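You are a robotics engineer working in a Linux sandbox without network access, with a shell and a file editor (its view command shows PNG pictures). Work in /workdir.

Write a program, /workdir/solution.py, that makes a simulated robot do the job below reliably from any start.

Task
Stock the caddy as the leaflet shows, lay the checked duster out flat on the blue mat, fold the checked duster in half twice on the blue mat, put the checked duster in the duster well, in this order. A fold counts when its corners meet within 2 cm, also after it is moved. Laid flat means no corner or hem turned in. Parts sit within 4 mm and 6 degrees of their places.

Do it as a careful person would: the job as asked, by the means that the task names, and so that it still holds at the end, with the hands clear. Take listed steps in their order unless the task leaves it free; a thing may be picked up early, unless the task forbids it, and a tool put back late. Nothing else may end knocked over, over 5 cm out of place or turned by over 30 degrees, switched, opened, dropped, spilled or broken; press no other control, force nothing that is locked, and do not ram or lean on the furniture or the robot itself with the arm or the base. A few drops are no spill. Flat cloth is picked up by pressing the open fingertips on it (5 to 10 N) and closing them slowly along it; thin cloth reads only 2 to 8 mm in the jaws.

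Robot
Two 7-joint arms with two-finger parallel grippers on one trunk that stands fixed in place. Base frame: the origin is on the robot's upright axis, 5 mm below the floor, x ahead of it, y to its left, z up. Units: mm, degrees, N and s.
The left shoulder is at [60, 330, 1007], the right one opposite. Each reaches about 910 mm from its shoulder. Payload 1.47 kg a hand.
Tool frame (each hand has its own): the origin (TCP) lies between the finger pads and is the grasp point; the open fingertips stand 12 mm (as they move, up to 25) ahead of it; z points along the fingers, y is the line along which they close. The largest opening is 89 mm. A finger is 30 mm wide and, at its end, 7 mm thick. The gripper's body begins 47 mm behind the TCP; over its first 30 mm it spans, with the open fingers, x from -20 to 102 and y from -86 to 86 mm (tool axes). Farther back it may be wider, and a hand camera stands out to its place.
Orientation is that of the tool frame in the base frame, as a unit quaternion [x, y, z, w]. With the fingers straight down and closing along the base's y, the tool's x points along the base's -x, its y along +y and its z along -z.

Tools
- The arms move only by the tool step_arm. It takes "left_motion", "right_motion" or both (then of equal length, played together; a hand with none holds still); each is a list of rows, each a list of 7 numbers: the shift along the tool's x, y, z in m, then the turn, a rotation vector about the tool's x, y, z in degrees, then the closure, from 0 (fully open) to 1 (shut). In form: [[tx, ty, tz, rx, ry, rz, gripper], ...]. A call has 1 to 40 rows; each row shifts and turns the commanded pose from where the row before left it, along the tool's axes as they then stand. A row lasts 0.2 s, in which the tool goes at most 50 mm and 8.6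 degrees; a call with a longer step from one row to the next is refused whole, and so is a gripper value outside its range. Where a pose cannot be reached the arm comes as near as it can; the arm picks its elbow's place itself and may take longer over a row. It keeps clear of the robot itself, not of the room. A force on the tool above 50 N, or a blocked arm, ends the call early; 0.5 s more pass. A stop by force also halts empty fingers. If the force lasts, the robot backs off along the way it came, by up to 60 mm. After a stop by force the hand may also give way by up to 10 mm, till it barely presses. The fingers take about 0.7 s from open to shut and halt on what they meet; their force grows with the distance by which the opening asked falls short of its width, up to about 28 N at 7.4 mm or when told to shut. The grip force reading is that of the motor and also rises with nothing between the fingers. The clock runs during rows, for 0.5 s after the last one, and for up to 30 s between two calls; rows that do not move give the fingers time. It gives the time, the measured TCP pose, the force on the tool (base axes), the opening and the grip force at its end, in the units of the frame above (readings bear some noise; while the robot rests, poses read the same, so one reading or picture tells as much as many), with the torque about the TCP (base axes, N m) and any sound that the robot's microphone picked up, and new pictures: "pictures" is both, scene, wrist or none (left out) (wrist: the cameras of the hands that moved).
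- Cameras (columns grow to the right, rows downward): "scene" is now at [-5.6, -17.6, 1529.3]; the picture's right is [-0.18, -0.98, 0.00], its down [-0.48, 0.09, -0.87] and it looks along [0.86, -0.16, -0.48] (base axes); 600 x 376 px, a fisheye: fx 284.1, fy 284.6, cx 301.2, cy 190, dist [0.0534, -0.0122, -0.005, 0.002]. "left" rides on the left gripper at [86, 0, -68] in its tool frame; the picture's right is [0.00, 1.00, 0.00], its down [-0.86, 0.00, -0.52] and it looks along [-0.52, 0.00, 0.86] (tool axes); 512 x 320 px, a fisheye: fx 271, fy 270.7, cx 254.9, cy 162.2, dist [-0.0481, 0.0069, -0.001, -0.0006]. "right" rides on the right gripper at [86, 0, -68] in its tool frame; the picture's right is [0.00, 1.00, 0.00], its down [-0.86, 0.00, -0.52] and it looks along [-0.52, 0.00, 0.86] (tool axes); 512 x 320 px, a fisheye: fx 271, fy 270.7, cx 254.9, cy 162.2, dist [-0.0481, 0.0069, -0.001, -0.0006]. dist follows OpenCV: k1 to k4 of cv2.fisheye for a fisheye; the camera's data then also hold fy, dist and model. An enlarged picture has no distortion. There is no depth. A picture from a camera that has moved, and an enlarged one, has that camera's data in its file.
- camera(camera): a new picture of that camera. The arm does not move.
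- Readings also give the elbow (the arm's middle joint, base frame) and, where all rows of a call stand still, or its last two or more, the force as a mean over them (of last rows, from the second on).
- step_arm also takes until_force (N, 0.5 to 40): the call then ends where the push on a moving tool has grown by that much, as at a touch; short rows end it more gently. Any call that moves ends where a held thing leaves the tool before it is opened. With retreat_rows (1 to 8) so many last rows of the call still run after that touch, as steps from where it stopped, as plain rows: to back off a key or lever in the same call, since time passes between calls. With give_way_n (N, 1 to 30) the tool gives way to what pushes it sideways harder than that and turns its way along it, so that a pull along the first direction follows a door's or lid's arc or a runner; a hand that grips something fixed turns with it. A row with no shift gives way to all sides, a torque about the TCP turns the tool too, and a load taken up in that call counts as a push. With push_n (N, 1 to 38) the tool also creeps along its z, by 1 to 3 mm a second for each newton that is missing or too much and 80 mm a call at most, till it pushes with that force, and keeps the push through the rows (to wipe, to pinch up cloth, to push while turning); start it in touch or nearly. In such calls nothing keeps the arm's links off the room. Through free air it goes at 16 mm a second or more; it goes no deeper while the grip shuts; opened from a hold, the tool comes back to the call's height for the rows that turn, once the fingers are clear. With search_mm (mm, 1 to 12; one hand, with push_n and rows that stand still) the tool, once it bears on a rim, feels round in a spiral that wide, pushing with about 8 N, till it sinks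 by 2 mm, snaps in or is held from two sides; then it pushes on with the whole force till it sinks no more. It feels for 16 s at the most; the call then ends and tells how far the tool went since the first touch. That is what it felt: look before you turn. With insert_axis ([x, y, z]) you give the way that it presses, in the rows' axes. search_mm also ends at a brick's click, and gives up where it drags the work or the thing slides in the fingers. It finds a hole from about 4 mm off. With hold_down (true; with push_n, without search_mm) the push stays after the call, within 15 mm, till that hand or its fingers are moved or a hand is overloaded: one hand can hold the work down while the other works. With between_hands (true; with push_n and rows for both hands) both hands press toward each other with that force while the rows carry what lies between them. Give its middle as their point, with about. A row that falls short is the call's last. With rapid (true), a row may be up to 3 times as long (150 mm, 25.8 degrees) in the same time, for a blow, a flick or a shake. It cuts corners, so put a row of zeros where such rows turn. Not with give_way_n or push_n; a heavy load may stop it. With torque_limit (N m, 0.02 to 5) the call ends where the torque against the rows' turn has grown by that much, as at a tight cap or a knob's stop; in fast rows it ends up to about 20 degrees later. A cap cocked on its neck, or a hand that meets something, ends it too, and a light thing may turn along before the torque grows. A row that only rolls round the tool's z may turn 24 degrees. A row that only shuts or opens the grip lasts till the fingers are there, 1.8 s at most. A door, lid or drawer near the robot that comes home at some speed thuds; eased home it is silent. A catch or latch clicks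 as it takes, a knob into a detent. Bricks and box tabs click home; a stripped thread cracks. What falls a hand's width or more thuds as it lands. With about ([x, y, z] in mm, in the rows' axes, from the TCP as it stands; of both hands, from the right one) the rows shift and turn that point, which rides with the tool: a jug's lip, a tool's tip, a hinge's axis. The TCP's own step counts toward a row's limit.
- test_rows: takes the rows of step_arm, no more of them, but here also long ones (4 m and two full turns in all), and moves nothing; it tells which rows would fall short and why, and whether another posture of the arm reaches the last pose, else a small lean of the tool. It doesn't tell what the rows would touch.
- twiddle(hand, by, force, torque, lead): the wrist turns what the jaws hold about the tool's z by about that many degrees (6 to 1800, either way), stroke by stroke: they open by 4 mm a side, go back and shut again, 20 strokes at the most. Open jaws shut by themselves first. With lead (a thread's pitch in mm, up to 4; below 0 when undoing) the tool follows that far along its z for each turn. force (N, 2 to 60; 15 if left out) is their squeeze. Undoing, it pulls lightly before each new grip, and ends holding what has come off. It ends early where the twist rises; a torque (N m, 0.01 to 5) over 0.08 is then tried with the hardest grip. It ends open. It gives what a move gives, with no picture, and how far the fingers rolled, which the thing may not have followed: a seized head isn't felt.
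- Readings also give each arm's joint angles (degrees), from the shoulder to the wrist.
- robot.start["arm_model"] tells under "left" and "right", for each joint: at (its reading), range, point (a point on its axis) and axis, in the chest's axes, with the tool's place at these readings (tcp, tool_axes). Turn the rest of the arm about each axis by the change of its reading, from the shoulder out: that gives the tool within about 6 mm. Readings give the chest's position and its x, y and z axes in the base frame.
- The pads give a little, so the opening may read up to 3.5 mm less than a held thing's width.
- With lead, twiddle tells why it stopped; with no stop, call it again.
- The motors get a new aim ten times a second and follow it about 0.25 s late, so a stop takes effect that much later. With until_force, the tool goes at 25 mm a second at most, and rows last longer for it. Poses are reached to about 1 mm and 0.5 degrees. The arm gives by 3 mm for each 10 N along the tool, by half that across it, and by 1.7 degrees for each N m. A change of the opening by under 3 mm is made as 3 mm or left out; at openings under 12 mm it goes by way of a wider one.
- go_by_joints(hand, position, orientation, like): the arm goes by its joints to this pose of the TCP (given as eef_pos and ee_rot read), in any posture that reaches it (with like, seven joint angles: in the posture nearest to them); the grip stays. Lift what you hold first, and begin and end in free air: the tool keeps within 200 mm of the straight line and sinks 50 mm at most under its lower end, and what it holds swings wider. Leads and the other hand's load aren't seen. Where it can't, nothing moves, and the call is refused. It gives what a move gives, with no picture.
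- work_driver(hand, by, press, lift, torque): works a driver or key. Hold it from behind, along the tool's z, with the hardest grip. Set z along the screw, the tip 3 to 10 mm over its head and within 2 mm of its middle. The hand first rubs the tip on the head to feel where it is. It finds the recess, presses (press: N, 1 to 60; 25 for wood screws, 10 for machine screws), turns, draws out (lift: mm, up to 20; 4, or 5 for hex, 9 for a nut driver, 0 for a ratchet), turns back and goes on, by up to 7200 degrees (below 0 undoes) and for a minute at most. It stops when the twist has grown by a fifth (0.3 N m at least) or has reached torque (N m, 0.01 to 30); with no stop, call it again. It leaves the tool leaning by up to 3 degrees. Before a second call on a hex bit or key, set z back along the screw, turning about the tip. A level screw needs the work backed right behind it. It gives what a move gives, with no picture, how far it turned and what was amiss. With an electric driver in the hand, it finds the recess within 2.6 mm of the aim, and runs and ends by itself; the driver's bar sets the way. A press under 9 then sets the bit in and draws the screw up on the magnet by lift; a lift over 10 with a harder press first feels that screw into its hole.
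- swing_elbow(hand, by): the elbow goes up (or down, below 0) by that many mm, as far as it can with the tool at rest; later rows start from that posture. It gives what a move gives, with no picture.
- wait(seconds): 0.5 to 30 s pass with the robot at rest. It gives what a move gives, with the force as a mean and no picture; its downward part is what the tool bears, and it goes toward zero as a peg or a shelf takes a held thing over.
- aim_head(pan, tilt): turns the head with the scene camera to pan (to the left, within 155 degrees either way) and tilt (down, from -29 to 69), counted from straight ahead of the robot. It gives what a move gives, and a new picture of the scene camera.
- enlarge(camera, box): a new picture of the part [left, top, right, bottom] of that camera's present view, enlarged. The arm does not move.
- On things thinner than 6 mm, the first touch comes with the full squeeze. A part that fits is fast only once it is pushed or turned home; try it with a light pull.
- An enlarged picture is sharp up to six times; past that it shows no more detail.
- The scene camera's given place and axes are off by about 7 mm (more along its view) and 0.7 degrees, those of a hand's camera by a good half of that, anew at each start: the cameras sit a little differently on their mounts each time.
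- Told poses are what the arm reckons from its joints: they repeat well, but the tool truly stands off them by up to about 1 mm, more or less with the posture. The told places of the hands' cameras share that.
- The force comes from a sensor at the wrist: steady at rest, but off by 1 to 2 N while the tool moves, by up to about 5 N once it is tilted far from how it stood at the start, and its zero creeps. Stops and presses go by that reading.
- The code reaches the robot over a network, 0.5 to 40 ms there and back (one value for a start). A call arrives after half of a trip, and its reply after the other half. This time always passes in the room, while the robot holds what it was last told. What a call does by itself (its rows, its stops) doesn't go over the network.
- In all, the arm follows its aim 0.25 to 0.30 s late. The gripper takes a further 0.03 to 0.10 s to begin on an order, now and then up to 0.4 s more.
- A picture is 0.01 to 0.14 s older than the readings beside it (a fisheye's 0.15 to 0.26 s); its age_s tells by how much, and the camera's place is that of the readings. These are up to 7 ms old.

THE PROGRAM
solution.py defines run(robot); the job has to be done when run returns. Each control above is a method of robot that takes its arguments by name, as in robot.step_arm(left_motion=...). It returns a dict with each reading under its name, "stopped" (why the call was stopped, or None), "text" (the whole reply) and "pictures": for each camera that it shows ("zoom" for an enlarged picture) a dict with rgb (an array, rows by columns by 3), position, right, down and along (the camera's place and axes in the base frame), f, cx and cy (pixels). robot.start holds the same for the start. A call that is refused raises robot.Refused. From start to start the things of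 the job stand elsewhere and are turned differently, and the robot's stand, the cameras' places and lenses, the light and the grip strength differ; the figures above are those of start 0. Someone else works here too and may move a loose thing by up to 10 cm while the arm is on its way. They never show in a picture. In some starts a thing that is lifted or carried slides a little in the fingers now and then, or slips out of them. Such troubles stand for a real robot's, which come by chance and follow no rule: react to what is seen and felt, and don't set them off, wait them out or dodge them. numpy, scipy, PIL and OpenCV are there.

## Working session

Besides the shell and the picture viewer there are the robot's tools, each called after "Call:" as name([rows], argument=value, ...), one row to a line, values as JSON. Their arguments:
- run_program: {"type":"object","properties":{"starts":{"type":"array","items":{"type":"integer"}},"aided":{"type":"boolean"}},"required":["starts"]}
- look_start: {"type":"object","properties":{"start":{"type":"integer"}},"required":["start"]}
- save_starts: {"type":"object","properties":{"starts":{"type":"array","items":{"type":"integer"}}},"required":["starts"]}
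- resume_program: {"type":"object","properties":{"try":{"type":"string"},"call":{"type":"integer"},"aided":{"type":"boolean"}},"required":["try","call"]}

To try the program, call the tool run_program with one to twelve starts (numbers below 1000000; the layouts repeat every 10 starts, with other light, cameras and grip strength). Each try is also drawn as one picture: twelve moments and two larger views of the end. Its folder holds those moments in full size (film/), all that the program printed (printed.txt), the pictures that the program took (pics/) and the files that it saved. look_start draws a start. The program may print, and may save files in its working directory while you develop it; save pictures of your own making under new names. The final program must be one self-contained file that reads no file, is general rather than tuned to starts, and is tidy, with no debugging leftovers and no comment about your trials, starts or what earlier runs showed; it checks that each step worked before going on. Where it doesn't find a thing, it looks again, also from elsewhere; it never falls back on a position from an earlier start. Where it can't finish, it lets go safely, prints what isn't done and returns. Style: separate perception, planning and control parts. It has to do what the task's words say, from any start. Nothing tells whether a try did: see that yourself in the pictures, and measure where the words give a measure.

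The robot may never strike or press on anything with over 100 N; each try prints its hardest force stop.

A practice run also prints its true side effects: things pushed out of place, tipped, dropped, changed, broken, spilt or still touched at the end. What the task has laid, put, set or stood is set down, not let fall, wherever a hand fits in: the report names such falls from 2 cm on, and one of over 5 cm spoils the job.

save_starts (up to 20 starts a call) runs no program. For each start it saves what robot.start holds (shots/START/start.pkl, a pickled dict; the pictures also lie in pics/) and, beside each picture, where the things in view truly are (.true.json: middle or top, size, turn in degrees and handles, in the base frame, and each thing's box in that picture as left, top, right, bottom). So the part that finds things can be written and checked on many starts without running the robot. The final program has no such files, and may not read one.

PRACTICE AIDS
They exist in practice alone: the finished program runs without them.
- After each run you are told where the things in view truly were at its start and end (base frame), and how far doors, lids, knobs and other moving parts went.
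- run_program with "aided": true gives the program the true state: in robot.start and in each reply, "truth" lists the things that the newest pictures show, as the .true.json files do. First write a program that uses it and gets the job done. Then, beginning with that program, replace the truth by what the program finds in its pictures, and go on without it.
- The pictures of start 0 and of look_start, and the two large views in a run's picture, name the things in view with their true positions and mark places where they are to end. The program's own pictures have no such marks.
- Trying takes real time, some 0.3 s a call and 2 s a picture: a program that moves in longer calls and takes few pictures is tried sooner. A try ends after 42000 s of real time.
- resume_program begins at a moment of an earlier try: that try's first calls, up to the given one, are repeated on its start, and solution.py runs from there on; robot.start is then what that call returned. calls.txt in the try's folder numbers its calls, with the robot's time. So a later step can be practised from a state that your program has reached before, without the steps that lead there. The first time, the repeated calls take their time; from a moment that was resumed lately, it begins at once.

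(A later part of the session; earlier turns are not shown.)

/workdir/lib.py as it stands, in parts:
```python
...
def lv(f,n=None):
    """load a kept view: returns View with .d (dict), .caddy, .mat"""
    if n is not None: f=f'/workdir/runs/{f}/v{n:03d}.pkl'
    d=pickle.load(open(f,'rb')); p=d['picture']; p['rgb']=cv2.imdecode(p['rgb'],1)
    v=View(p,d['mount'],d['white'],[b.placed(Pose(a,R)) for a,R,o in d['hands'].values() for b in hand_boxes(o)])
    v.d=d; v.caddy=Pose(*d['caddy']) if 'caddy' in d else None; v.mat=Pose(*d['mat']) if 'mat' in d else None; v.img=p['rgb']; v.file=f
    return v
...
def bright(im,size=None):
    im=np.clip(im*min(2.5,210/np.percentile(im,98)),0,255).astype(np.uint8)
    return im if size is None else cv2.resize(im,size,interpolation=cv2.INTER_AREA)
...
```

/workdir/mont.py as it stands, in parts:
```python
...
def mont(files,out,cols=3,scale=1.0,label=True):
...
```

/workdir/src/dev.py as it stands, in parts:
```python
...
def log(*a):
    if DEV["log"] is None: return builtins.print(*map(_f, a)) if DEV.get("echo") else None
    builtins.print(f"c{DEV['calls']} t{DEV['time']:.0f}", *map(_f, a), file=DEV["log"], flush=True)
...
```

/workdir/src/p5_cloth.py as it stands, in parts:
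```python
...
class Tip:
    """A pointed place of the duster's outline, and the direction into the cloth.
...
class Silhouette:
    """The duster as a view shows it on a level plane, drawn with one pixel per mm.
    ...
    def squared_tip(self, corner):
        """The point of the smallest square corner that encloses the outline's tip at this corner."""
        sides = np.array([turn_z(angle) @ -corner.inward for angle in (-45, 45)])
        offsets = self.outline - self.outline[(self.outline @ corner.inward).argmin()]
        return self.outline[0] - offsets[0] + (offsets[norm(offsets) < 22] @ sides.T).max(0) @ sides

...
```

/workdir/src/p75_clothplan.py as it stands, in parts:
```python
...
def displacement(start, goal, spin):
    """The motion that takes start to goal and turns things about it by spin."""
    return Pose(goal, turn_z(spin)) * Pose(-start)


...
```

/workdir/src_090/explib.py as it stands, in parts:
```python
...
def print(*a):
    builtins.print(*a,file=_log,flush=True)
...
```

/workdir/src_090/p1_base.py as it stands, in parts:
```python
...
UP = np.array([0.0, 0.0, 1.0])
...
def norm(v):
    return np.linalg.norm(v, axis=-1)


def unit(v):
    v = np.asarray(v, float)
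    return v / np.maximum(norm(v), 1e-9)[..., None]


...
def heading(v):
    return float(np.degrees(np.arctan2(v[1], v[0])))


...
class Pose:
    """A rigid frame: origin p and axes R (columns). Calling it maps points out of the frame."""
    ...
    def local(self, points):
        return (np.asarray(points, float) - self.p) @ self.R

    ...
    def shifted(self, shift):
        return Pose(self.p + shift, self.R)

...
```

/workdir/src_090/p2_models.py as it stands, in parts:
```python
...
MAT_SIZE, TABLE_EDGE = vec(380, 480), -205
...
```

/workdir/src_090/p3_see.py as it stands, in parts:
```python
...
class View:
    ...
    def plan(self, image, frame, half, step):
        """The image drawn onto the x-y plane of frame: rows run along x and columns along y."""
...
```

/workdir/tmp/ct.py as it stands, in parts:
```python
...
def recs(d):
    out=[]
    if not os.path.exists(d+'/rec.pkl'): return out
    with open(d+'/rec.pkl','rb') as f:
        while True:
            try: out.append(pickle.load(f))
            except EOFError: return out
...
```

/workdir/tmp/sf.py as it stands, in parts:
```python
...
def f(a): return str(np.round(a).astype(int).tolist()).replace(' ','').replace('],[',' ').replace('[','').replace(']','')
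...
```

```bash
cd /workdir && cat tmp/sf.py lib.py exp/f3.py src/explib.py mk.sh build.sh; cat pick.py
```

```text
import sys; sys.path.insert(0,'/workdir/tmp')
from ct import *
def f(a): return str(np.round(a).astype(int).tolist()).replace(' ','').replace('],[',' ').replace('[','').replace(']','')
def folds(run,tag):
  for d in sorted(glob.glob(f'/workdir/runs/{run}*')):
    for r in recs(d):
        if r['tag']!=tag: continue
        F=r['F']; K1=F['K1']; o=np.argsort(-K1[:,2]); held,free=o[:2],o[2:]
        if tag=='F1': held=held[np.argsort(-K1[held,1])]; free=free[np.argsort(-K1[free,1])]; s=[0,1]
        else: s=[0,0]
        yield d,r,F,held,free,s
if __name__=='__main__':
 for tag in ('F1','F2'):
  for d,r,F,held,free,s in folds(sys.argv[1],tag):
        A=lambda k: np.array([F[k][h] for h in HANDS])[s]
        print(d[-2:],tag,F['n0'],F['op'],'held0',f(F['K0'][held]-A('held')),'|injaw',f(F['K1'][held]-np.array(F['tips'])[s]),'|free-aim',f(F['K2'][free]-A('near')),'|moved',f((r['K']-F['K2'])[free,:2]),'|ERR',f(r['K'][held]-r['K'][free]))
import glob,pickle,time,sys
for _f in sorted(glob.glob('/workdir/src/p[0-9]*.py'))+['/workdir/src/dev.py']: exec(compile(open(_f).read(),_f,'exec'))
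from mont import mont
DEV['echo']=True
np.set_printoptions(precision=2,suppress=True,linewidth=170)
def load(s): return pickle.load(open(f'/workdir/runs/008_start{s}/views.pkl','rb'))
def tr(S,n): return [t for t in S['truth'] if t['name']==n]
def lv(f,n=None):
    """load a kept view: returns View with .d (dict), .caddy, .mat"""
    if n is not None: f=f'/workdir/runs/{f}/v{n:03d}.pkl'
    d=pickle.load(open(f,'rb')); p=d['picture']; p['rgb']=cv2.imdecode(p['rgb'],1)
    v=View(p,d['mount'],d['white'],[b.placed(Pose(a,R)) for a,R,o in d['hands'].values() for b in hand_boxes(o)])
    v.d=d; v.caddy=Pose(*d['caddy']) if 'caddy' in d else None; v.mat=Pose(*d['mat']) if 'mat' in d else None; v.img=p['rgb']; v.file=f
    return v
def draw_rims(v,frame,rims,img=None,col=(255,0,255)):
    img=v.img.copy() if img is None else img
    for r in rims:
        for u in v.project(frame(r.points()[0])): cv2.circle(img,(int(u[0]*8),int(u[1]*8)),8,col,-1,cv2.LINE_AA,3)
    return img
def grey(a): return np.dstack([np.clip(a*255,0,255).astype(np.uint8)]*3)
def tf(v,name):
    t=[t for t in v.d['truth'] if t['name']==name]
    return Pose(t[0]['top'],turn_z(t[0]['yaw']+90)) if t else None
def tk(v):
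    t=[t for t in v.d['truth'] if t['name']=='checked duster']
    return np.array(t[0]['own_corners']) if t else np.zeros((0,3))
def draw_sil(S,K=(),lines=False,tips=None):
    im=grey(.4+S.lines*8) if lines else np.clip(S.rgb*200/max(1,np.percentile(S.rgb,98)),0,255).astype(np.uint8)
    px=lambda p:tuple(int(round(a)) for a in S.pixels_at(p))
    for t in S.tips() if tips is None else tips:
        for d in (t.onward,t.backward): cv2.line(im,px(t.p),px(t.p+30*d),(255,0,255),1,cv2.LINE_AA)
        cv2.putText(im,f'{t.trueness:.2f}',px(t.p-22*t.inward+[4,-16,0]),0,.5,(255,255,255),1)
    for k in K: cv2.circle(im,px(S.view.on_level(S.view.project(k),S.frame.p[2])),5,(0,255,0),1)
    return im[70:520,70:590]
def sil(v): return Silhouette(v, v.mat * Pose([-6, -4, 0]), MAT_SIZE / 2 + [7, 10])
def draw_sil(S,K=()):
    im=np.clip(S.rgb*210/max(1,np.percentile(S.rgb,98)),0,255).astype(np.uint8).copy()
    cv2.polylines(im,[S.pixels_at(S.outline).round().astype(np.int32)],True,(255,0,255),1)
    for k in K: cv2.circle(im,tuple(S.pixels_at(k).round().astype(int).tolist()),3,(0,255,0),-1)
    return im[::-1,::-1].copy()
def states(run):
    out=[]
    with open(f'/workdir/runs/{run}/states.pkl','rb') as f:
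        while True:
            try: out.append(pickle.load(f))
            except EOFError: return out
def bright(im,size=None):
    im=np.clip(im*min(2.5,210/np.percentile(im,98)),0,255).astype(np.uint8)
    return im if size is None else cv2.resize(im,size,interpolation=cv2.INTER_AREA)
def draw_part(v,part,pose,size=150,half=75,poses=()):
    im=bright(v.img).copy(); u=v.project(pose.p); h=half*v.scale_at(pose.p)
    M=np.array([[size/2/h,0,size/2-u[0]*size/2/h],[0,size/2/h,size/2-u[1]*size/2/h]]); im=cv2.warpAffine(im,M,(size,size))
    for P,c in zip((pose,*poses),((0,255,0),(255,0,255))):
        for q in v.project(P(part.contour(P.local(v.pose.p))[0]))@M[:,:2].T+M[:,2]: cv2.circle(im,tuple((q*8).astype(int).tolist()),4,c,-1,cv2.LINE_AA,3)
    return im
def loops(site, span):
    D = Duster(site); t0 = DEV["time"]; DEV["shots"] = ("scooped",)
    for loop in range(12):
        if DEV["time"] > t0 + span: break
        try:
            sheet, c = D.spread(-45 if loop else 180); record(D, "FLAT", c); log("FLAT")
            D.stow(D.fold_twice(sheet))
        except Trouble as e:
            log("TROUBLE!", e); D.let_go()
def main(robot):
    DEV["rng"] = np.random.default_rng(int(robot.start["pictures"]["scene"]["rgb"].sum()))
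    site = DEV["site"] = Site(robot); site.survey(); S = Stocker(site); S.stock()
    log("STOCKED", [p.name for p in S.missing()]); loops(site, 600)
run = guarded(main)
import numpy as np, pickle, time, cv2
from scipy.spatial.transform import Rotation as Rot, Slerp

def orient(o):
    """o = (yaw, tx, ty): tool x heading, lean of fingers toward +x, +y in degrees."""
    return Rot.from_rotvec([o[2], -o[1], 0], degrees=True) * Rot.from_euler('z', o[0], degrees=True) * Rot.from_quat([1, 0, 0, 0])

def project(pic, P):
    d = np.asarray(P, float) - pic['position']
    x, y, z = d @ pic['right'], d @ pic['down'], d @ pic['along']
    if pic.get('model') == 'fisheye':
        r = np.hypot(x, y) + 1e-9; t = np.arctan2(r, z); k = pic['dist']
        td = t * (1 + k[0]*t**2 + k[1]*t**4 + k[2]*t**6 + k[3]*t**8)
        return np.stack([pic['cx'] + pic['f']*td*x/r, pic['cy'] + pic['fy']*td*y/r], -1)
    return np.stack([pic['cx'] + pic['f']*x/z, pic['cy'] + pic['f']*y/z], -1)

class Ctl:
    def __init__(s, robot):
        s.r = robot; s.last = robot.start
        s.p = {h: np.array(robot.start[h+'_eef_pos'], float) for h in ('left','right')}
        s.o = {}
        for h in s.p:
            R=Rot.from_quat(robot.start[h+'_ee_rot']); z=R.apply([0,0,1])
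            a=np.degrees(np.arccos(min(1,-z[2]))); n=np.hypot(z[0],z[1])+1e-9
            tx,ty=a*z[0]/n,a*z[1]/n
            x=(Rot.from_rotvec([ty,-tx,0],degrees=True).inv()*R).apply([1,0,0])
            yaw=np.degrees(np.arctan2(x[1],x[0]))
            j=robot.start[h+'_joint angles'][6]
            guess = (j-30) if h=='left' else -(j-30)
            yaw += 360*np.round((guess-yaw)/360)
            s.o[h]=np.array([yaw,tx,ty])
        s.g = {h: (1.0 if robot.start[h+'_grip_force']>5 else 1-robot.start[h+'_opening']/89) for h in s.p}
        s.g = {h: float(np.clip(v,0,1)) for h,v in s.g.items()}
    def rows(s, h, p, o, n):
        p0,o0 = s.p[h], s.o[h]
        out=[]; pp,Rp=p0,orient(o0)
        for i in range(1,n+1):
            pi = p0+(p-p0)*i/n; Ri = orient(o0+(o-o0)*i/n)
            out.append([*(Rp.inv().apply(pi-pp)/1000), *(Rp.inv()*Ri).as_rotvec(degrees=True), s.g[h]])
            pp,Rp=pi,Ri
        s.p[h],s.o[h]=p,o
        return [[float(v) for v in r] for r in out]
    def move(s, step=40, turn=7.5, quiet=False, **kw):
        tg={}
        for h in ('left','right'):
            if h in kw:
                p,o=kw.pop(h)
                tg[h]=(s.p[h] if p is None else np.array(p,float), s.o[h] if o is None else np.array(o,float))
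        n=int(max(max(1,np.ceil(np.linalg.norm(p-s.p[h])/step),np.ceil((abs(o[0]-s.o[h][0])+np.linalg.norm((o-s.o[h])[1:]))/turn)) for h,(p,o) in tg.items()))
        rows={h:s.rows(h,p,o,n) for h,(p,o) in tg.items()}
        for i in range(0,n,40):
            s.last=s.r.step_arm(**{h+'_motion':v[i:i+40] for h,v in rows.items()},**kw)
            if s.last['stopped']: break
        for h in tg:
            if not quiet: s.say(h)
            if s.last['stopped']: s.p[h]=np.array(s.last[h+'_eef_pos'])
        return s.last
    def say(s,h):
        L=s.last
        print(L['time'],h,s.p[h].round(1),s.o[h].round(),'->',L[h+'_eef_pos'],'dR %.1f'%np.degrees((orient(s.o[h]).inv()*Rot.from_quat(L[h+'_ee_rot'])).magnitude()),'F',L[h+'_ft_force'],'op',L[h+'_opening'],L[h+'_grip_force'],'j',np.round(L[h+'_joint angles']),L['stopped'])
    def grip(s,h,opening,n=1,**kw):
        g=float(np.clip(1-opening/89,0,1))
        s.last=s.r.step_arm(**{h+'_motion':[[0,0,0,0,0,0,float(s.g[h]+(g-s.g[h])*(i+1)/n)] for i in range(n)]},**kw)
        s.g[h]=g; s.say(h)
        return s.last
    def zoom(s,cam,pic,P,half):
        u=project(pic,P)
        H,W=pic['rgb'].shape[:2]
        return s.r.enlarge(camera=cam,box=[int(max(0,u[0]-half)),int(max(0,u[1]-half)),int(min(W,u[0]+half)),int(min(H,u[1]+half))])
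def thing(r,name):
    return [t for t in r['truth'] if t['name']==name]
import builtins
_log=open('log.txt','w')
def print(*a):
    builtins.print(*a,file=_log,flush=True)
def corners(r):
    t=thing(r,'checked duster')
    if not t: return None
    print('   corners',t[0]['own_corners'],t[0]['lies_open'],t[0]['top_z'])
    return np.array(t[0]['own_corners'])
def pinch(c,h,push=6,n=8):
    g0=c.g[h]
    rows=[[0,0,0,0,0,0,g0]]*5+[[0,0,0,0,0,0,float(g0+(1-g0)*(i+1)/n)] for i in range(n)]+[[0,0,0,0,0,0,1.0]]*2
    c.last=c.r.step_arm(**{h+'_motion':rows},push_n=push); c.g[h]=1.0
    c.say(h); c.p[h]=np.array(c.last[h+'_eef_pos'])
#!/bin/bash
# mk.sh LIB 'python line(s)': resume build
cd /workdir; cat > exp/g4.py <<F
def main(robot):
    site = resume_site(robot); site.parts = {p: p.seat(site.caddy) for p in PARTS}; D = Duster(site); A = D.arms; M = D.mat
    $2
run = guarded(main)
F
./build.sh tmp/site.py $1 exp/g4.py >/dev/null
#!/bin/bash
# build.sh exp/NAME.py -> dev build with that run(); build.sh final -> stripped build
cd /workdir
if [ "$1" = final ]; then cat src/p[0-9]*.py | grep -v '# DEV' > solution.py
else cat src/p[0-9]*.py src/dev.py "$@" > solution.py; fi
python3 -m py_compile solution.py && wc -l solution.py
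"""pick.py size cols run:n,n,n[:crop] ..."""
from lib import *
size,cols=int(sys.argv[1]),int(sys.argv[2]); ims=[]
for a in sys.argv[3:]:
    r,ns=a.split(':')
    for n in ns.split(','):
        if not os.path.exists(f'runs/{r}/v{int(n.rstrip("z")):03d}.pkl'): continue
        z=n.endswith('z'); v=lv(r,int(n.rstrip('z'))); im=bright(v.img).copy(); K=tk(v)
        for k,c in zip(K,((0,255,0),(255,0,255),(0,255,255),(255,255,255))): cv2.circle(im,tuple(int(a) for a in np.clip(v.project(k),-99,999)),2 if z else 3,c,-1)
        if z:
            t=[t for t in v.d['truth'] if t['name']=='checked duster'][0]; u=v.project(np.array(t['centre'])); h=int(max(np.abs(v.project(np.array(t['corners']))-u).max()*1.25,70)); im=cv2.getRectSubPix(im,(2*h,2*h),tuple(map(float,u)))
        im=cv2.resize(im,(size,size),interpolation=cv2.INTER_AREA); cv2.putText(im,f"{r.split('start')[-1]}:{n} {v.d['tag']}",(2,12),0,.42,(255,0,255),1); ims.append(im)
mont(ims,'/workdir/tmp/a.png',cols)
```

```bash
cd /workdir && cat src/p6_plan.py; sed -n '/^class View/,/^def /p' src/p3_see.py src/p1_base.py | head -120; grep -n "TABLE_EDGE\|TABLE_LEVEL" src/*.py | head -20
```

```text
# ======================================================================================
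# Planning: what the arms can reach
# ======================================================================================

SHOULDERS = {"left": vec(60, 330, 1007), "right": vec(60, -330, 1007)}
FINGERS_DOWN = np.diag([1.0, -1.0, -1.0])


def leaning(lean):
    """The turn that leans downward fingers toward the level vector lean, by its length."""
    return turn([lean[1], -lean[0], 0])


def tool_pose(p, yaw=0.0, lean=(0, 0)):
    """A tool pose whose camera side points along yaw."""
    return Pose(p, leaning(lean) @ turn_z(yaw) @ FINGERS_DOWN)


def azimuth(hand, point):
    return heading(point - SHOULDERS[hand])


def tool_coordinates(hand, pose, roll=0.0):
    """Position, yaw and lean of a tool pose, with the yaw that needs the wrist's roll nearest to roll."""
    along = pose.R[:, 2]
    lean = np.degrees(np.arccos(np.clip(-along[2], -1, 1))) * unit(along[:2])
    middle = azimuth(hand, pose.p) + roll
    return np.r_[pose.p, middle + wrap(heading(leaning(-lean) @ pose.R[:, 0]) - middle), lean]


def wrist_roll(hand, pose):
    return tool_coordinates(hand, pose)[3] - azimuth(hand, pose.p)


def wrist_place(hand, pose):
    along = pose.R[:, 2]
    flange = pose.p - 247 * along
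    inward = SHOULDERS[hand] - flange
    return flange + 76 * unit(inward - (inward @ along) * along)


def spare_reach(hand, pose):
    """How much farther the arm could stretch at this tool pose; negative if it is out of reach."""
    return 640 - float(norm(wrist_place(hand, pose) - SHOULDERS[hand]))


def wrist_bend(hand, pose):
    """The angle from the tool up to the forearm; where it passes zero, the wrist flips over."""
    arm = wrist_place(hand, pose) - SHOULDERS[hand]
    span = norm(arm)
    forearm = np.arcsin(arm[2] / span) - np.arccos(min((351 ** 2 + span ** 2 - 298 ** 2) / (2 * 351 * span), 1))
    return float(np.degrees(forearm - np.arctan2(pose.R[2, 2], pose.R[:2, 2] @ unit(arm[:2])))) - 13


def reachable(hand, pose):
    return spare_reach(hand, pose) >= 0 and wrist_bend(hand, pose) >= 8 and abs(wrist_roll(hand, pose)) <= 145


def within_reach(hand, pose):
    """The pose, leaned away from the shoulder by as little as brings it within reach."""
    for lean in range(0, 80, 2):
        leaned = Pose(pose.p, leaning(lean * toward(azimuth(hand, pose.p))) @ pose.R)
        if spare_reach(hand, leaned) >= 0:
            break
    return leaned


PARKED = {"left": tool_pose([540, 600, 1100]), "right": tool_pose([540, -590, 1100])}
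PARKED_JOINTS = [-30, 15, 0, 80, 0, 85, -30]
CLEAR_OF_MAT = {"left": tool_pose([600, 400, 1080]), "right": PARKED["right"]}


class Relief:
    """The heights of the things on the table, as a map with a margin round each of them."""
    CORNER, CELL, SHAPE = vec(200, -800), 2.0, (520, 900)

    def __init__(self, mat, boxes, margin=4):
        self.mat, self.level = mat, mat.p[2]
        self.heights = np.full(self.SHAPE, self.level, np.float32)
        for corners in sorted((box.corners() for box in boxes), key=lambda c: c[:, 2].max()):
            cells = 16 * (corners[:, :2] - self.CORNER)[:, ::-1] / self.CELL
            cv2.fillConvexPoly(self.heights, cv2.convexHull(cells.astype(np.int32)), corners[:, 2].max(), shift=4)
        across = 2 * int(margin / self.CELL) + 1
        self.heights = cv2.dilate(self.heights, cv2.getStructuringElement(cv2.MORPH_ELLIPSE, (across, across)))

    def bears(self, points):
        """Which points lie between the table's front edge, just before the mat, and the end of the arms' reach."""
        return np.abs(self.mat.local(points)[..., 0] - 35) < MAT_SIZE[0] / 2 + 75

    def clearance(self, points):
        cells = np.clip(np.rint((points[..., :2] - self.CORNER) / self.CELL), 0, np.subtract(self.SHAPE, 1)).astype(int)
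        return (points[..., 2] - self.heights[cells[..., 0], cells[..., 1]]).min(-1)

    def under_hand(self, pose, opening):
        """How far the hand could sink from this pose before it touches something."""
        return self.clearance(pose(hand_points(round(opening))))


@dataclass
class Option:
    """A pose that a hand could take, and how much speaks against it."""
    hand: str
    pose: Pose
    cost: float

    def balls(self):
        """The hand and the arm as balls (x, y, z, radius)."""
        wrist, shoulder = wrist_place(self.hand, self.pose), SHOULDERS[self.hand]
        elbow = (wrist + shoulder) / 2 + UP * np.sqrt(max(325 ** 2 - norm(wrist - shoulder) ** 2 / 4, 0))
        return np.vstack([np.column_stack([self.pose(HAND_BALLS[:, :3]), HAND_BALLS[:, 3]]),
                          np.insert(np.linspace([wrist, shoulder], elbow, 6).reshape(-1, 3), 3, ARM_RADIUS, axis=1)])


def arm_gap(a, b, rise=0):
    """The least distance between two arms, with the first raised by rise."""
    return float((norm(a.balls[:, None, :3] + rise * UP - b.balls[:, :3]) - a.balls[:, None, 3] - b.balls[:, 3]).min())


def choose(options, rises=(0,)):
    """The cheapest choice of one option for each hand in which the arms keep clear of each other."""
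    for choice in sorted(itertools.product(*options), key=lambda c: sum(option.cost for option in c)):
        if len(choice) == 1 or all(arm_gap(*choice, rise) > 20 for rise in rises):
            return {option.hand: option for option in choice}
    raise Trouble("the hands cannot get there")


def moving_order(starts, paths):
    """Whether the hands best follow their paths together or one after the other, as groups of hands."""
    def room(order):
        stands, gaps = {hand: [Option(hand, starts[hand], 0)] for hand in HANDS}, []
        for group in order:
            for hand in group:
                knots = [tool_coordinates(hand, within_reach(hand, pose)) for pose in (starts[hand], *paths[hand])]
                stands[hand] = [Option(hand, tool_pose(c[:3], c[3], c[4:]), 0)
                                for a, b in zip(knots, knots[1:]) for c in np.linspace(a, b, 9)[1:]]
            gaps += [arm_gap(*(s[min(k, len(s) - 1)] for s in stands.values())) for k in range(len(stands[group[0]]))]
            stands = {hand: s[-1:] for hand, s in stands.items()}
        return np.minimum(np.array(gaps) - 70, 0).min()

    return max([[list(paths)], *([[hand] for hand in order] for order in itertools.permutations(paths))], key=room)
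class View:
    """An enlarged (pinhole) picture with its camera's pose, corrected for the mounting error."""

    def __init__(self, picture, mount=np.zeros(6), white=np.ones(3), screens=()):
        self.raw = picture["rgb"].astype(np.float32)
        self.told = told_pose(picture)
        self.f, self.centre = picture["f"], vec(picture["cx"], picture["cy"])
        self.screens = list(screens)
        self.correct(mount)
        self.balance(white)

    def correct(self, mount):
        self.pose = self.told.nudged(mount)

    def balance(self, white):
        self.rgb = self.raw / np.asarray(white, np.float32)
        hsv = cv2.cvtColor(cv2.GaussianBlur(self.rgb, (0, 0), 0.8), cv2.COLOR_RGB2HSV)
        self.hue, self.saturation, self.value = cv2.split(hsv)
        self.likenesses = {}

    def project(self, points):
        local = self.pose.local(points)
        return self.centre + self.f * local[..., :2] / np.maximum(local[..., 2:], 1.0)

    def rays(self, pixels):
        flat = (np.asarray(pixels, float) - self.centre) / self.f
        return unit(np.concatenate([flat, np.ones_like(flat[..., :1])], -1) @ self.pose.R.T)

    def on_level(self, pixels, z):
        """Where the rays through these pixels meet the level z."""
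        rays = self.rays(pixels)
        return self.pose.p + rays * ((z - self.pose.p[2]) / np.minimum(rays[..., 2:], -1e-3))

    def within(self, pixels, margin=3):
        limit = vec(*self.raw.shape[1::-1]) - 1 - margin
        return np.all((pixels > margin) & (pixels < limit), -1)

    def scale_at(self, points):
        """Pixels per mm."""
        return self.f / np.maximum(self.pose.local(points)[..., 2], 1.0)

    def sees(self, points, boxes=()):
        """Which points lie in the picture, hidden neither by the boxes nor by the hands."""
        offset = points - self.pose.p
        rays, reach = unit(offset), norm(offset)
        seen = self.within(self.project(points))
        for box in [*boxes, *self.screens]:
            seen &= box.hit(self.pose.p, rays) > reach - 0.5
        return seen

    def plan(self, image, frame, half, step):
        """The image drawn onto the x-y plane of frame: rows run along x and columns along y."""
        shape = (2 * np.asarray(half) / step).astype(int) + 1
        basis = np.column_stack([frame.R[:, 1] * step, frame.R[:, 0] * step,
                                 frame([-half[0], -half[1], 0]) - self.pose.p])
        lens = np.array([[self.f, 0, self.centre[0]], [0, self.f, self.centre[1]], [0, 0, 1]])
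        return cv2.warpPerspective(np.asarray(image, np.float32), lens @ self.pose.R.T @ basis,
                                   (int(shape[1]), int(shape[0])), flags=cv2.INTER_LINEAR | cv2.WARP_INVERSE_MAP)

    def likeness(self, colour):
        """How well each pixel matches a named colour, from 0 to 1."""
        if colour not in self.likenesses:
            hue, spread, low, high = COLOURS[colour]
            fit = np.minimum.reduce([(spread - np.abs(wrap(self.hue - hue))) / 6, (self.saturation - low) / 0.06,
                                     (high - self.saturation) / 0.06, (self.value - 8) / 6])
            self.likenesses[colour] = np.clip(0.5 + fit, 0, 1).astype(np.float32)
        return self.likenesses[colour]


def sample(image, pixels):
src/p2_models.py:20:BOARD_LEVEL, TABLE_LEVEL = -5, -16
src/p2_models.py:30:MAT_SIZE, TABLE_EDGE = vec(380, 480), -205
src/p2_models.py:37:BOARD = [Box.spanning((-218, 122), (-179, 321), (TABLE_LEVEL, BOARD_LEVEL)),
src/p4_parts.py:214:        perched = pose.p[2] - part.height(pose.R) / 2 - ground.level + TABLE_LEVEL
src/p75_clothplan.py:174:OVERHANG, SCOOP_X, SCOOP_DEPTH, SCOOP_OPENING = 19, TABLE_EDGE - 18, 27, 44
src/p75_clothplan.py:196:        if spare_reach(hand, pose) > 5 and (tip[0] < TABLE_EDGE or relief.under_hand(pose, opening) > 0):
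src/p90_site.py:45:            self.mat = match_model(view, MAT_MODEL, around.shifted(TABLE_LEVEL * UP), (400, 900), (0,), yaws)
src/p90_site.py:68:        level = Pose([*self.mat.p[:2], self.caddy.p[2] + TABLE_LEVEL], self.mat.R)
src/p94_duster.py:322:        goal = self.mat([TABLE_EDGE - OVERHANG, min(self.mat.local(middle)[1], 180 - norm(left - right) / 2), 0])
```

```bash
cd /workdir && cat tmp/ct.py | head -20; cat > tmp/edge.py <<'E'
import sys; sys.path.insert(0,'/workdir/tmp')
from sf import *
ims=[];seen=set()
for d in sorted(glob.glob('/workdir/runs/094*')):
    run=os.path.basename(d)
    n=None
    for l in open(d+'/log.txt'):
        if 'LOOK' in l: m=int(l.split()[3])
        if 'slid off' in l: n=m;break
    if n is None: continue
    v=lv(run,n); im=v.plan(v.raw,v.mat*Pose([-200,0,-2]),(60,300),1.0)
    im=bright(im).copy(); im[55,::8]=(255,0,255)
    ims.append(im[::-1,::-1].copy())
mont(ims,'/workdir/tmp/a.png',2)
E
python3 tmp/edge.py; python3 tmp/sf.py 094
```

```text
import sys; sys.path.insert(0,'/workdir')
from lib import *
def recs(d):
    out=[]
    if not os.path.exists(d+'/rec.pkl'): return out
    with open(d+'/rec.pkl','rb') as f:
        while True:
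            try: out.append(pickle.load(f))
            except EOFError: return out
if __name__=='__main__':
  T={'pat':[],'both':[]}
  for d in sorted(glob.glob(f'/workdir/runs/{sys.argv[1]}*')):
    R=recs(d)
    for i,r in enumerate(R):
        if r['tag']!='before': continue
        p=[x for x in R[:i] if x['tag']=='PEEK'][-1]; q=[x for x in R[i:] if x['tag']=='PEEK']
        if not q: continue
        q=q[0]; j=norm(p['seen']-r['at']).argmin(); k=norm(p['K']-r['at']).argmin()
        if norm(q['K'][k]-p['K'][k])>35 or q['call']-p['call']>100: continue
        def short(K): 
80 F1 114 [2.0, 2.0] held0 -3,-3,8 -1,8,3 |injaw -1,26,14 0,-20,12 |free-aim -12,0,2 -20,-11,1 |moved 2,1 1,2 |ERR 4,11,-1 20,7,1
81 F1 145 [1.7, 2.7] held0 4,-6,-7 16,9,-27 |injaw 2,23,10 12,-15,-4 |free-aim -5,-5,11 -1,-2,13 |moved 2,1 2,3 |ERR -2,1,3 -8,4,4
82 F1 85 [2.0, 2.0] held0 14,-1,-12 -1,12,-12 |injaw 10,33,9 -5,-16,14 |free-aim -8,7,5 -13,-6,9 |moved 6,4 2,-1 |ERR -4,1,11 19,8,3
82 F1 141 [2.4, 2.0] held0 5,-10,17 3,3,-7 |injaw 13,4,-8 4,-28,13 |free-aim -5,8,8 -11,-7,8 |moved 4,1 5,1 |ERR -13,-26,-6 3,-5,1
83 F1 88 [1.9, 1.9] held0 9,-1,-9 11,7,-15 |injaw 5,28,11 8,-21,4 |free-aim -10,0,1 -19,-19,9 |moved 1,0 0,0 |ERR 3,13,13 11,17,9
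83 F1 122 [1.6, 1.9] held0 1,-6,-2 -2,6,-2 |injaw 1,21,11 -3,-20,15 |free-aim -19,-4,1 -9,0,16 |moved 14,3 -1,2 |ERR 2,1,2 17,-8,-1
84 F1 93 [1.9, 1.9] held0 1,-8,11 -4,11,-9 |injaw 9,20,4 -6,-12,13 |free-aim -19,14,2 -10,2,14 |moved 4,2 1,-4 |ERR 6,-7,-1 16,-5,1
85 F1 86 [2.0, 1.5] held0 2,-2,14 10,2,-9 |injaw 12,22,2 5,-28,10 |free-aim -15,12,7 -18,-11,18 |moved 8,2 6,-1 |ERR -5,-3,3 5,-4,8
86 F1 73 [2.0, 1.6] held0 6,-3,-17 3,-1,-8 |injaw 1,20,10 2,-27,13 |free-aim -4,-1,9 -10,-2,8 |moved 4,0 1,-1 |ERR -3,3,2 3,-3,3
87 F1 96 [1.7, 2.4] held0 9,-5,-6 1,2,-1 |injaw 4,23,9 2,-25,13 |free-aim -21,-9,2 -12,-1,2 |moved 3,-3 4,-2 |ERR 16,7,9 2,3,0
88 F1 95 [1.9, 1.9] held0 13,2,-17 4,10,-13 |injaw 11,20,1 -2,-16,11 |free-aim -9,-1,6 -12,-1,7 |moved 2,1 1,0 |ERR -3,-8,8 13,6,4
88 F1 166 [1.9, 1.9] held0 13,1,-10 7,2,-7 |injaw 9,33,10 5,-27,12 |free-aim -6,-7,14 -10,-13,15 |moved 6,2 3,-2 |ERR -11,17,6 5,9,2
89 F1 85 [2.1, 2.1] held0 10,7,-4 -19,15,-5 |injaw 12,40,11 -14,-9,19 |free-aim -2,3,1 -10,-2,14 |moved 1,0 1,-1 |ERR -10,5,9 28,21,-13
89 F1 150 [2.8, 2.1] held0 -18,-13,25 -4,16,-14 |injaw -12,-1,11 -7,-14,14 |free-aim -10,-2,15 -14,-15,13 |moved 4,3 0,0 |ERR 13,-14,-8 22,14,-3
82 F2 93 [2.8, 3.2] held0 -5,-6,10 0,-1,0 |injaw -1,24,16 1,27,13 |free-aim -10,4,8 -3,-16,6 |moved 8,-6 6,-4 |ERR 11,4,-3 4,21,3
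82 F2 149 [2.8, 2.4] held0 -3,-2,5 25,-14,4 |injaw 0,26,16 20,18,-15 |free-aim -6,1,3 -11,-1,2 |moved -1,1 0,2 |ERR 2,-3,2 -54,-63,2
84 F2 101 [3.1, 2.9] held0 4,-13,-6 12,-6,-9 |injaw 11,39,4 14,46,-8 |free-aim -23,21,12 -28,4,11 |moved 2,0 0,-1 |ERR 11,5,7 13,27,12
85 F2 94 [4.0, 2.4] held0 2,-12,0 6,-18,2 |injaw -3,4,3 3,5,0 |free-aim -15,7,21 -17,3,14 |moved 3,2 4,3 |ERR 10,-18,6 2,-14,9
86 F2 81 [3.2, 2.4] held0 2,-2,4 6,1,-5 |injaw 3,26,13 3,27,12 |free-aim -5,2,7 -8,-1,5 |moved 1,1 1,1 |ERR 6,-1,-1 9,2,3
87 F2 104 [3.7, 3.7] held0 4,-4,9 14,-18,-7 |injaw 7,33,13 9,15,-1 |free-aim -11,-2,2 -13,2,2 |moved -1,7 -2,9 |ERR 5,15,2 10,-16,13
88 F2 103 [3.5, 2.9] held0 2,-4,-5 3,-9,7 |injaw 4,33,14 14,30,6 |free-aim -12,-2,10 -5,-17,6 |moved 2,0 2,1 |ERR 5,15,2 -4,38,-2
89 F2 93 [2.8, 2.4] held0 -2,3,-2 -7,-6,9 |injaw 2,33,17 -1,24,16 |free-aim 11,-27,14 -8,2,1 |moved 5,-1 13,-7 |ERR -17,51,-6 -1,21,1
89 F2 158 [2.1, 2.1] held0 3,-13,9 20,-2,2 |injaw 16,30,-13 27,34,-17 |free-aim 1,-15,12 -17,6,7 |moved 12,-8 10,-9 |ERR -31,12,-5 0,-62,12
```

View /workdir/tmp/a.png

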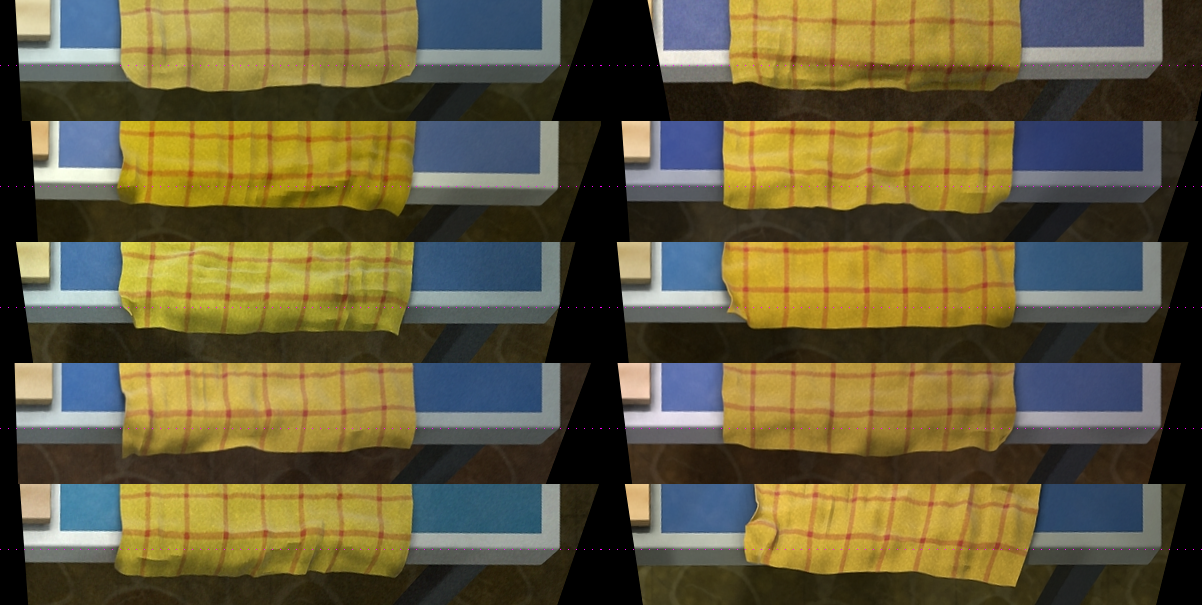

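```bash
cd /workdir; cat > tmp/trk.py <<'E'
import sys; sys.path.insert(0,'/workdir/tmp')
from sf import *
def feat(v,frame,half):
    rgb=v.plan(v.rgb,frame.shifted(2*UP),(half,half),1.0)
    r,g,b=cv2.split(cv2.GaussianBlur(rgb,(0,0),1.2))
    return np.dstack([np.clip((r-b)/(r+b+1),0,.4)*(r>0.25*np.percentile(r,95)), 2*np.clip(1-g/(r+1),0,.4)]).astype(np.float32)
def track(v0,p,inward,v1,motion,reach=30):
    F0=Pose(p+14*inward,v0.mat.R); T=feat(v0,F0,26); F1=motion*F0; I=feat(v1,F1,26+reach)
    s=cv2.matchTemplate(I,T,cv2.TM_CCOEFF_NORMED); ij=np.array(np.unravel_index(s.argmax(),s.shape))
    return motion(p)+F1.R@[*(ij-reach),0],s.max()
E=[];P=[];H=[];H2=[]
for d in sorted(glob.glob('/workdir/runs/094*')):
    run=os.path.basename(d); R=recs(d)
    for i,r in enumerate(R):
        if r['tag']!='F1': continue
        fl=[x for x in R[:i] if x['tag']=='FLAT'][-1]; F=r['F']; v0=lv(run,fl['qn']); M=v0.mat; Q=M(fl['quad'])
        tips=[Tip(q, unit(unit(a - q) + unit(b - q))) for q, a, b in zip(Q, np.roll(Q, 1, 0), np.roll(Q, -1, 0))]
        idx=[norm(fl['K']-q).argmin() for q in fl['quad']]
        pk=[]
        for k in range(4):
            v=lv(run,fl['n']-3+k); S=Silhouette(v,M*Pose([-6,-4,0]),MAT_SIZE/2+[7,10],near=tips[k].p+8*tips[k].inward); pk.append(S.squared_tip(tips[k]))
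        pk=np.array(pk); sg=np.array([[-1,-1,1],[1,-1,1],[1,1,1],[-1,1,1]])
        pe=(fl['K'][idx]-M.local(pk))*sg; P+=list(pe)
        h=M(np.array([F['held']['right'],F['held']['left']])); motion=displacement((Q[0]+Q[3])/2,h.mean(0),heading(h[1]-h[0])-heading(Q[3]-Q[0]))
        he=[F['K0'][idx[k]]-M.local(motion(M(fl['K'][idx[k]]))) for k in (0,3)]; H+=he
        vs=lv(run,F['n0']); he2=[(F['K0'][idx[k]]-M.local(track(v0,pk[k],tips[k].inward,vs,motion,19)[0]))*sg[k] for k in (0,3)]; H2+=he2
        v1=lv(run,F['n1']); sh=M(F['head']['left']/2+F['head']['right']/2)-motion(Q[1:3]).mean(0); m2=motion.shifted(sh)
        t=[track(v0,pk[k],tips[k].inward,v1,m2,19) for k in (1,2)]
        te=[(F['K1'][idx[k]]-M.local(q))*sg[k] for k,(q,s) in zip((1,2),t)]; E+=te
        print(run[-2:],'peek',f(pe),'|push',f(he),'|ptrack',f(he2),'|free',f(te),[round(float(s),2) for q,s in t],'K2-K1',f([(F['K2']-F['K1'])[idx[k],:2] for k in (1,2)]))
for n,a in (('peek',P),('push',H),('ptrack',H2),('free',E)): print(n,np.mean(a,0),np.std(a,0))
E
python3 tmp/trk.py
```

```text
80 peek 0,-4,7 -7,-5,1 -1,-1,2 -5,-1,10 |push -2,1,-4 -2,-2,-2 |ptrack -1,-5,3 0,-3,8 |free -6,-5,1 0,-2,2 [1.0, 0.99] K2-K1 -1,0 1,0
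81 peek 1,-4,1 -3,-3,13 -3,-8,11 0,-5,1 |push 30,0,-28 2,0,-8 |ptrack -52,-20,-27 15,-6,-7 |free 0,-3,13 -3,-6,11 [0.98, 0.99] K2-K1 2,0 -2,1
82 peek 2,-4,2 -8,-2,9 -1,1,5 -5,-2,2 |push 6,2,-14 9,-4,-14 |ptrack -4,-5,-12 -13,-5,-12 |free -7,-2,9 1,1,5 [0.99, 1.0] K2-K1 3,0 -3,0
82 peek -2,1,2 -3,-5,7 -2,2,7 -5,-1,18 |push 4,2,-9 1,0,-1 |ptrack -14,1,-7 12,-12,17 |free -1,-6,8 -2,4,8 [0.99, 0.99] K2-K1 -2,0 2,0
83 peek -7,0,1 -6,2,10 1,-4,1 -8,0,1 |push 10,5,-16 4,-1,-10 |ptrack -31,1,-15 -21,0,-9 |free -4,1,10 3,-3,1 [0.99, 0.99] K2-K1 11,-3 -7,-2
83 peek 1,-1,6 6,-7,16 -1,-6,1 -4,-6,5 |push 0,0,-8 1,1,-7 |ptrack -1,-2,-2 -8,-4,-2 |free 8,-8,16 3,-6,1 [0.99, 0.99] K2-K1 -2,0 4,0
84 peek 2,-4,3 0,-12,14 -6,-2,2 -6,-6,17 |push 2,1,-12 -2,0,-6 |ptrack 18,-9,-9 -4,-7,11 |free 3,-10,14 -4,-3,2 [1.0, 0.99] K2-K1 0,1 2,1
85 peek -5,0,2 -10,-2,18 2,-4,7 -4,5,17 |push 5,2,-11 -1,-1,-3 |ptrack -17,-1,-9 -3,5,14 |free -7,-3,19 3,-2,7 [0.99, 0.99] K2-K1 -1,-1 2,0
86 peek -1,1,1 -3,-6,8 -1,-5,10 -1,0,1 |push 3,2,-9 11,-1,-18 |ptrack -21,-3,-8 7,0,-17 |free -3,-6,8 2,-4,9 [1.0, 0.99] K2-K1 0,0 0,0
87 peek -7,-3,8 1,-3,2 -16,-15,2 -5,-2,2 |push 0,1,-9 3,-1,-8 |ptrack 12,-6,-1 12,-3,-6 |free 4,-3,2 -14,-15,2 [0.99, 0.99] K2-K1 4,-1 -6,-1
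88 peek 0,-4,1 -6,-2,7 2,-2,5 0,-1,1 |push 8,2,-14 16,-3,-18 |ptrack -7,-6,-13 -12,-3,-17 |free -4,-2,7 4,-3,6 [0.99, 0.99] K2-K1 0,0 0,0
88 peek -2,-2,1 -1,2,15 2,-7,13 -1,-2,1 |push 3,3,-8 9,-4,-11 |ptrack -16,-5,-7 -7,-6,-10 |free 0,1,15 5,-7,14 [0.98, 0.99] K2-K1 1,0 -1,0
89 peek 1,-5,14 -5,-5,14 0,-1,1 -9,-1,2 |push -3,-1,-19 2,-1,-6 |ptrack -9,1,-5 -16,-2,-4 |free -3,-5,14 0,-2,1 [1.0, 1.0] K2-K1 8,-2 -7,1
89 peek 1,-7,5 -1,-3,13 -2,-5,14 -1,-3,29 |push 4,1,-19 -1,1,-4 |ptrack -18,-4,-14 -4,-1,25 |free 2,-4,13 2,-6,15 [0.99, 0.99] K2-K1 -3,0 3,1
peek [-2.55 -3.03  7.01] [3.7  3.28 6.31]
push [  4.32   0.2  -10.57] [6.69 1.99 6.04]
ptrack [-7.2  -3.94 -4.76] [14.69  4.5  11.15]
free [-0.65 -4.04  8.39] [4.43 3.6  5.38]
```

```bash
cd /workdir && cat > tmp/drp.py <<'E'
import sys; sys.path.insert(0,'/workdir/tmp')
from sf import *
T=[]
for d in sorted(glob.glob('/workdir/runs/094*')):
    run=os.path.basename(d); R=recs(d)
    for i,r in enumerate(R):
        if r['tag'] not in('F1','F2','WELL'): continue
        fl=[x for x in R[:i] if x['tag'] in('FLAT','TURNED','READY')][-1]; F=r['F']; Q=fl.get('quad',fl['seen'])
        h=np.array([F['held']['right'],F['held']['left']]); motion=displacement((Q[0]+Q[3])/2,h.mean(0),heading(h[1]-h[0])-heading(Q[3]-Q[0]))
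        K=motion(fl['K'])
        for k in np.flatnonzero(K[:,0]<-170):
            j=(F['K1'][k]-F['tips'][int(K[k,1]<h[:,1].mean())]) if 'K1' in F else np.zeros(3)
            T.append((r['tag'],-205-K[k,0],K[k,2],-205-F['K0'][k,0],F['K0'][k,2],18-j[0],run[-2:]))
for t in sorted(T): print(t[0],t[-1],'over %d z %d -> over %d z %d -> jaw %d'%t[1:6])
E
python3 tmp/drp.py | paste - - 
```

```text
F1 89 over 10 z 2 -> over 8 z -3 -> jaw 6	F1 87 over 12 z 2 -> over 10 z -5 -> jaw 13
F1 83 over 13 z 0 -> over 10 z -9 -> jaw 12	F1 82 over 14 z 1 -> over 4 z -12 -> jaw 7
F1 85 over 14 z 1 -> over 9 z -9 -> jaw 12	F1 82 over 15 z 17 -> over 14 z 16 -> jaw 5
F1 88 over 15 z 0 -> over 12 z -7 -> jaw 13	F1 88 over 15 z 0 -> over 6 z -10 -> jaw 9
F1 85 over 15 z 16 -> over 17 z 13 -> jaw 5	F1 84 over 15 z 17 -> over 17 z 11 -> jaw 8
F1 81 over 17 z 1 -> over 15 z -6 -> jaw 15	F1 80 over 17 z 6 -> over 19 z 2 -> jaw 17
F1 83 over 17 z 0 -> over 7 z -15 -> jaw 9	F1 87 over 18 z 8 -> over 18 z 0 -> jaw 16
F1 86 over 18 z 1 -> over 15 z -7 -> jaw 16	F1 82 over 19 z 1 -> over 15 z -7 -> jaw 14
F1 83 over 19 z 4 -> over 18 z -2 -> jaw 17	F1 80 over 19 z 9 -> over 21 z 7 -> jaw 19
F1 83 over 20 z 5 -> over 21 z -2 -> jaw 20	F1 88 over 21 z 0 -> over 6 z -17 -> jaw 6
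F1 88 over 23 z 0 -> over 15 z -13 -> jaw 19	F1 86 over 24 z 1 -> over 13 z -16 -> jaw 16
F1 84 over 25 z 3 -> over 23 z -8 -> jaw 24	F1 82 over 26 z 1 -> over 20 z -12 -> jaw 22
F1 89 over 26 z 5 -> over 23 z -13 -> jaw 24	F1 81 over 32 z 1 -> over 2 z -26 -> jaw 6
F1 89 over 35 z 29 -> over 36 z 25 -> jaw 29	F1 89 over 35 z 14 -> over 38 z -4 -> jaw 32
F2 82 over -5 z 2 -> over -6 z 3 -> jaw -2	F2 89 over -1 z 4 -> over -1 z 2 -> jaw -9
F2 84 over 5 z 1 -> over 6 z -8 -> jaw 4	F2 87 over 6 z 2 -> over 5 z -6 -> jaw 9
F2 88 over 10 z 11 -> over 16 z 6 -> jaw 3	F2 86 over 12 z 6 -> over 13 z -4 -> jaw 14
F2 87 over 14 z 10 -> over 15 z 9 -> jaw 10	F2 89 over 14 z 12 -> over 15 z 9 -> jaw 2
F2 85 over 14 z 4 -> over 13 z 1 -> jaw 15	F2 86 over 15 z 8 -> over 17 z 4 -> jaw 14
F2 88 over 16 z 2 -> over 17 z -5 -> jaw 13	F2 84 over 17 z 1 -> over 14 z -5 -> jaw 7
F2 85 over 17 z 2 -> over 16 z 0 -> jaw 20	F2 82 over 18 z 5 -> over 19 z 0 -> jaw 16
F2 82 over 20 z 16 -> over 23 z 9 -> jaw 18	F2 89 over 20 z 1 -> over 21 z -1 -> jaw 16
F2 82 over 21 z 8 -> over 22 z 4 -> jaw 18	F2 89 over 25 z 10 -> over 25 z 9 -> jaw 18
WELL 82 over -5 z 3 -> over -7 z 3 -> jaw 18	WELL 82 over 13 z 4 -> over 12 z 3 -> jaw 18
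WELL 82 over 15 z 5 -> over 13 z 5 -> jaw 18	WELL 82 over 15 z 2 -> over 15 z 0 -> jaw 18
WELL 82 over 16 z 1 -> over 14 z 0 -> jaw 18	WELL 82 over 16 z 1 -> over 15 z -1 -> jaw 18
WELL 86 over 17 z 1 -> over 14 z -6 -> jaw 18	WELL 86 over 18 z 3 -> over 15 z -5 -> jaw 18
WELL 86 over 18 z 5 -> over 16 z -2 -> jaw 18	WELL 82 over 18 z 2 -> over 17 z -1 -> jaw 18
WELL 86 over 20 z 2 -> over 18 z -6 -> jaw 18	
```

```bash
cd /workdir && cat > tmp/ct2.py <<'E'
import sys; sys.path.insert(0,'/workdir/tmp')
from sf import *
import collections
T=collections.defaultdict(list)
for run in sys.argv[1:]:
  for d in sorted(glob.glob(f'/workdir/runs/{run}*')):
    R=recs(d)
    for i,r in enumerate(R):
        if r['tag']!='before': continue
        p=[x for x in R[:i] if x['tag']=='PEEK'][-1]; q=[x for x in R[i:] if x['tag']=='PEEK']
        if not q: continue
        q=q[0]; j=norm(p['seen']-r['at']).argmin(); k=norm(p['K']-r['at']).argmin()
        if norm(q['K'][k]-p['K'][k])>35 or q['call']-p['call']>100: continue
        T[run,str(r['V']['how']),p['blunt'][j]>12].append([p['blunt'][j],q['blunt'][j],p['K'][k,2],q['K'][k,2],norm((p['K'][k]-p['seen'][j])[:2]),norm((q['K'][k]-q['seen'][j])[:2])])
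for k,a in sorted(T.items()): a=np.array(a); print(k,len(a),'blunt,z,hidden',a.mean(0),'z after',np.sort(a[:,3]).round().astype(int).tolist())
E
python3 tmp/ct2.py 090 094
```

```text
('090', 'both', False) 11 blunt,z,hidden [8.29 6.42 5.25 3.53 4.11 3.67] z after [0, 1, 1, 1, 1, 2, 2, 3, 4, 11, 12]
('090', 'both', True) 25 blunt,z,hidden [17.08 11.1  11.91 10.59  7.53  6.44] z after [2, 2, 3, 7, 7, 9, 9, 10, 10, 10, 10, 10, 11, 11, 11, 12, 12, 12, 13, 13, 14, 14, 16, 16, 19]
('090', 'pat', False) 12 blunt,z,hidden [8.11 7.31 6.73 5.81 5.88 5.42] z after [1, 1, 1, 1, 2, 4, 6, 7, 8, 10, 10, 17]
('090', 'pat', True) 32 blunt,z,hidden [16.39 14.07 11.85 10.48  7.45  6.69] z after [1, 4, 5, 5, 6, 8, 8, 8, 8, 8, 8, 9, 9, 9, 10, 10, 11, 11, 11, 11, 11, 11, 12, 13, 14, 14, 14, 15, 16, 16, 17, 19]
('094', 'both', False) 11 blunt,z,hidden [6.39 4.27 5.41 4.77 5.42 4.24] z after [1, 1, 1, 2, 2, 5, 7, 7, 7, 9, 10]
('094', 'both', True) 19 blunt,z,hidden [17.29 11.75 13.32 11.9   8.77  6.56] z after [4, 5, 8, 8, 8, 10, 10, 10, 10, 10, 11, 12, 13, 16, 17, 17, 18, 18, 20]
('094', 'smooth', False) 11 blunt,z,hidden [7.39 5.75 6.03 5.39 5.04 4.51] z after [1, 1, 2, 2, 2, 3, 3, 5, 7, 13, 19]
('094', 'smooth', True) 18 blunt,z,hidden [16.22 13.13 13.32 13.26  8.14  7.09] z after [5, 7, 7, 7, 10, 11, 13, 13, 13, 14, 14, 14, 14, 15, 15, 17, 18, 29]
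```

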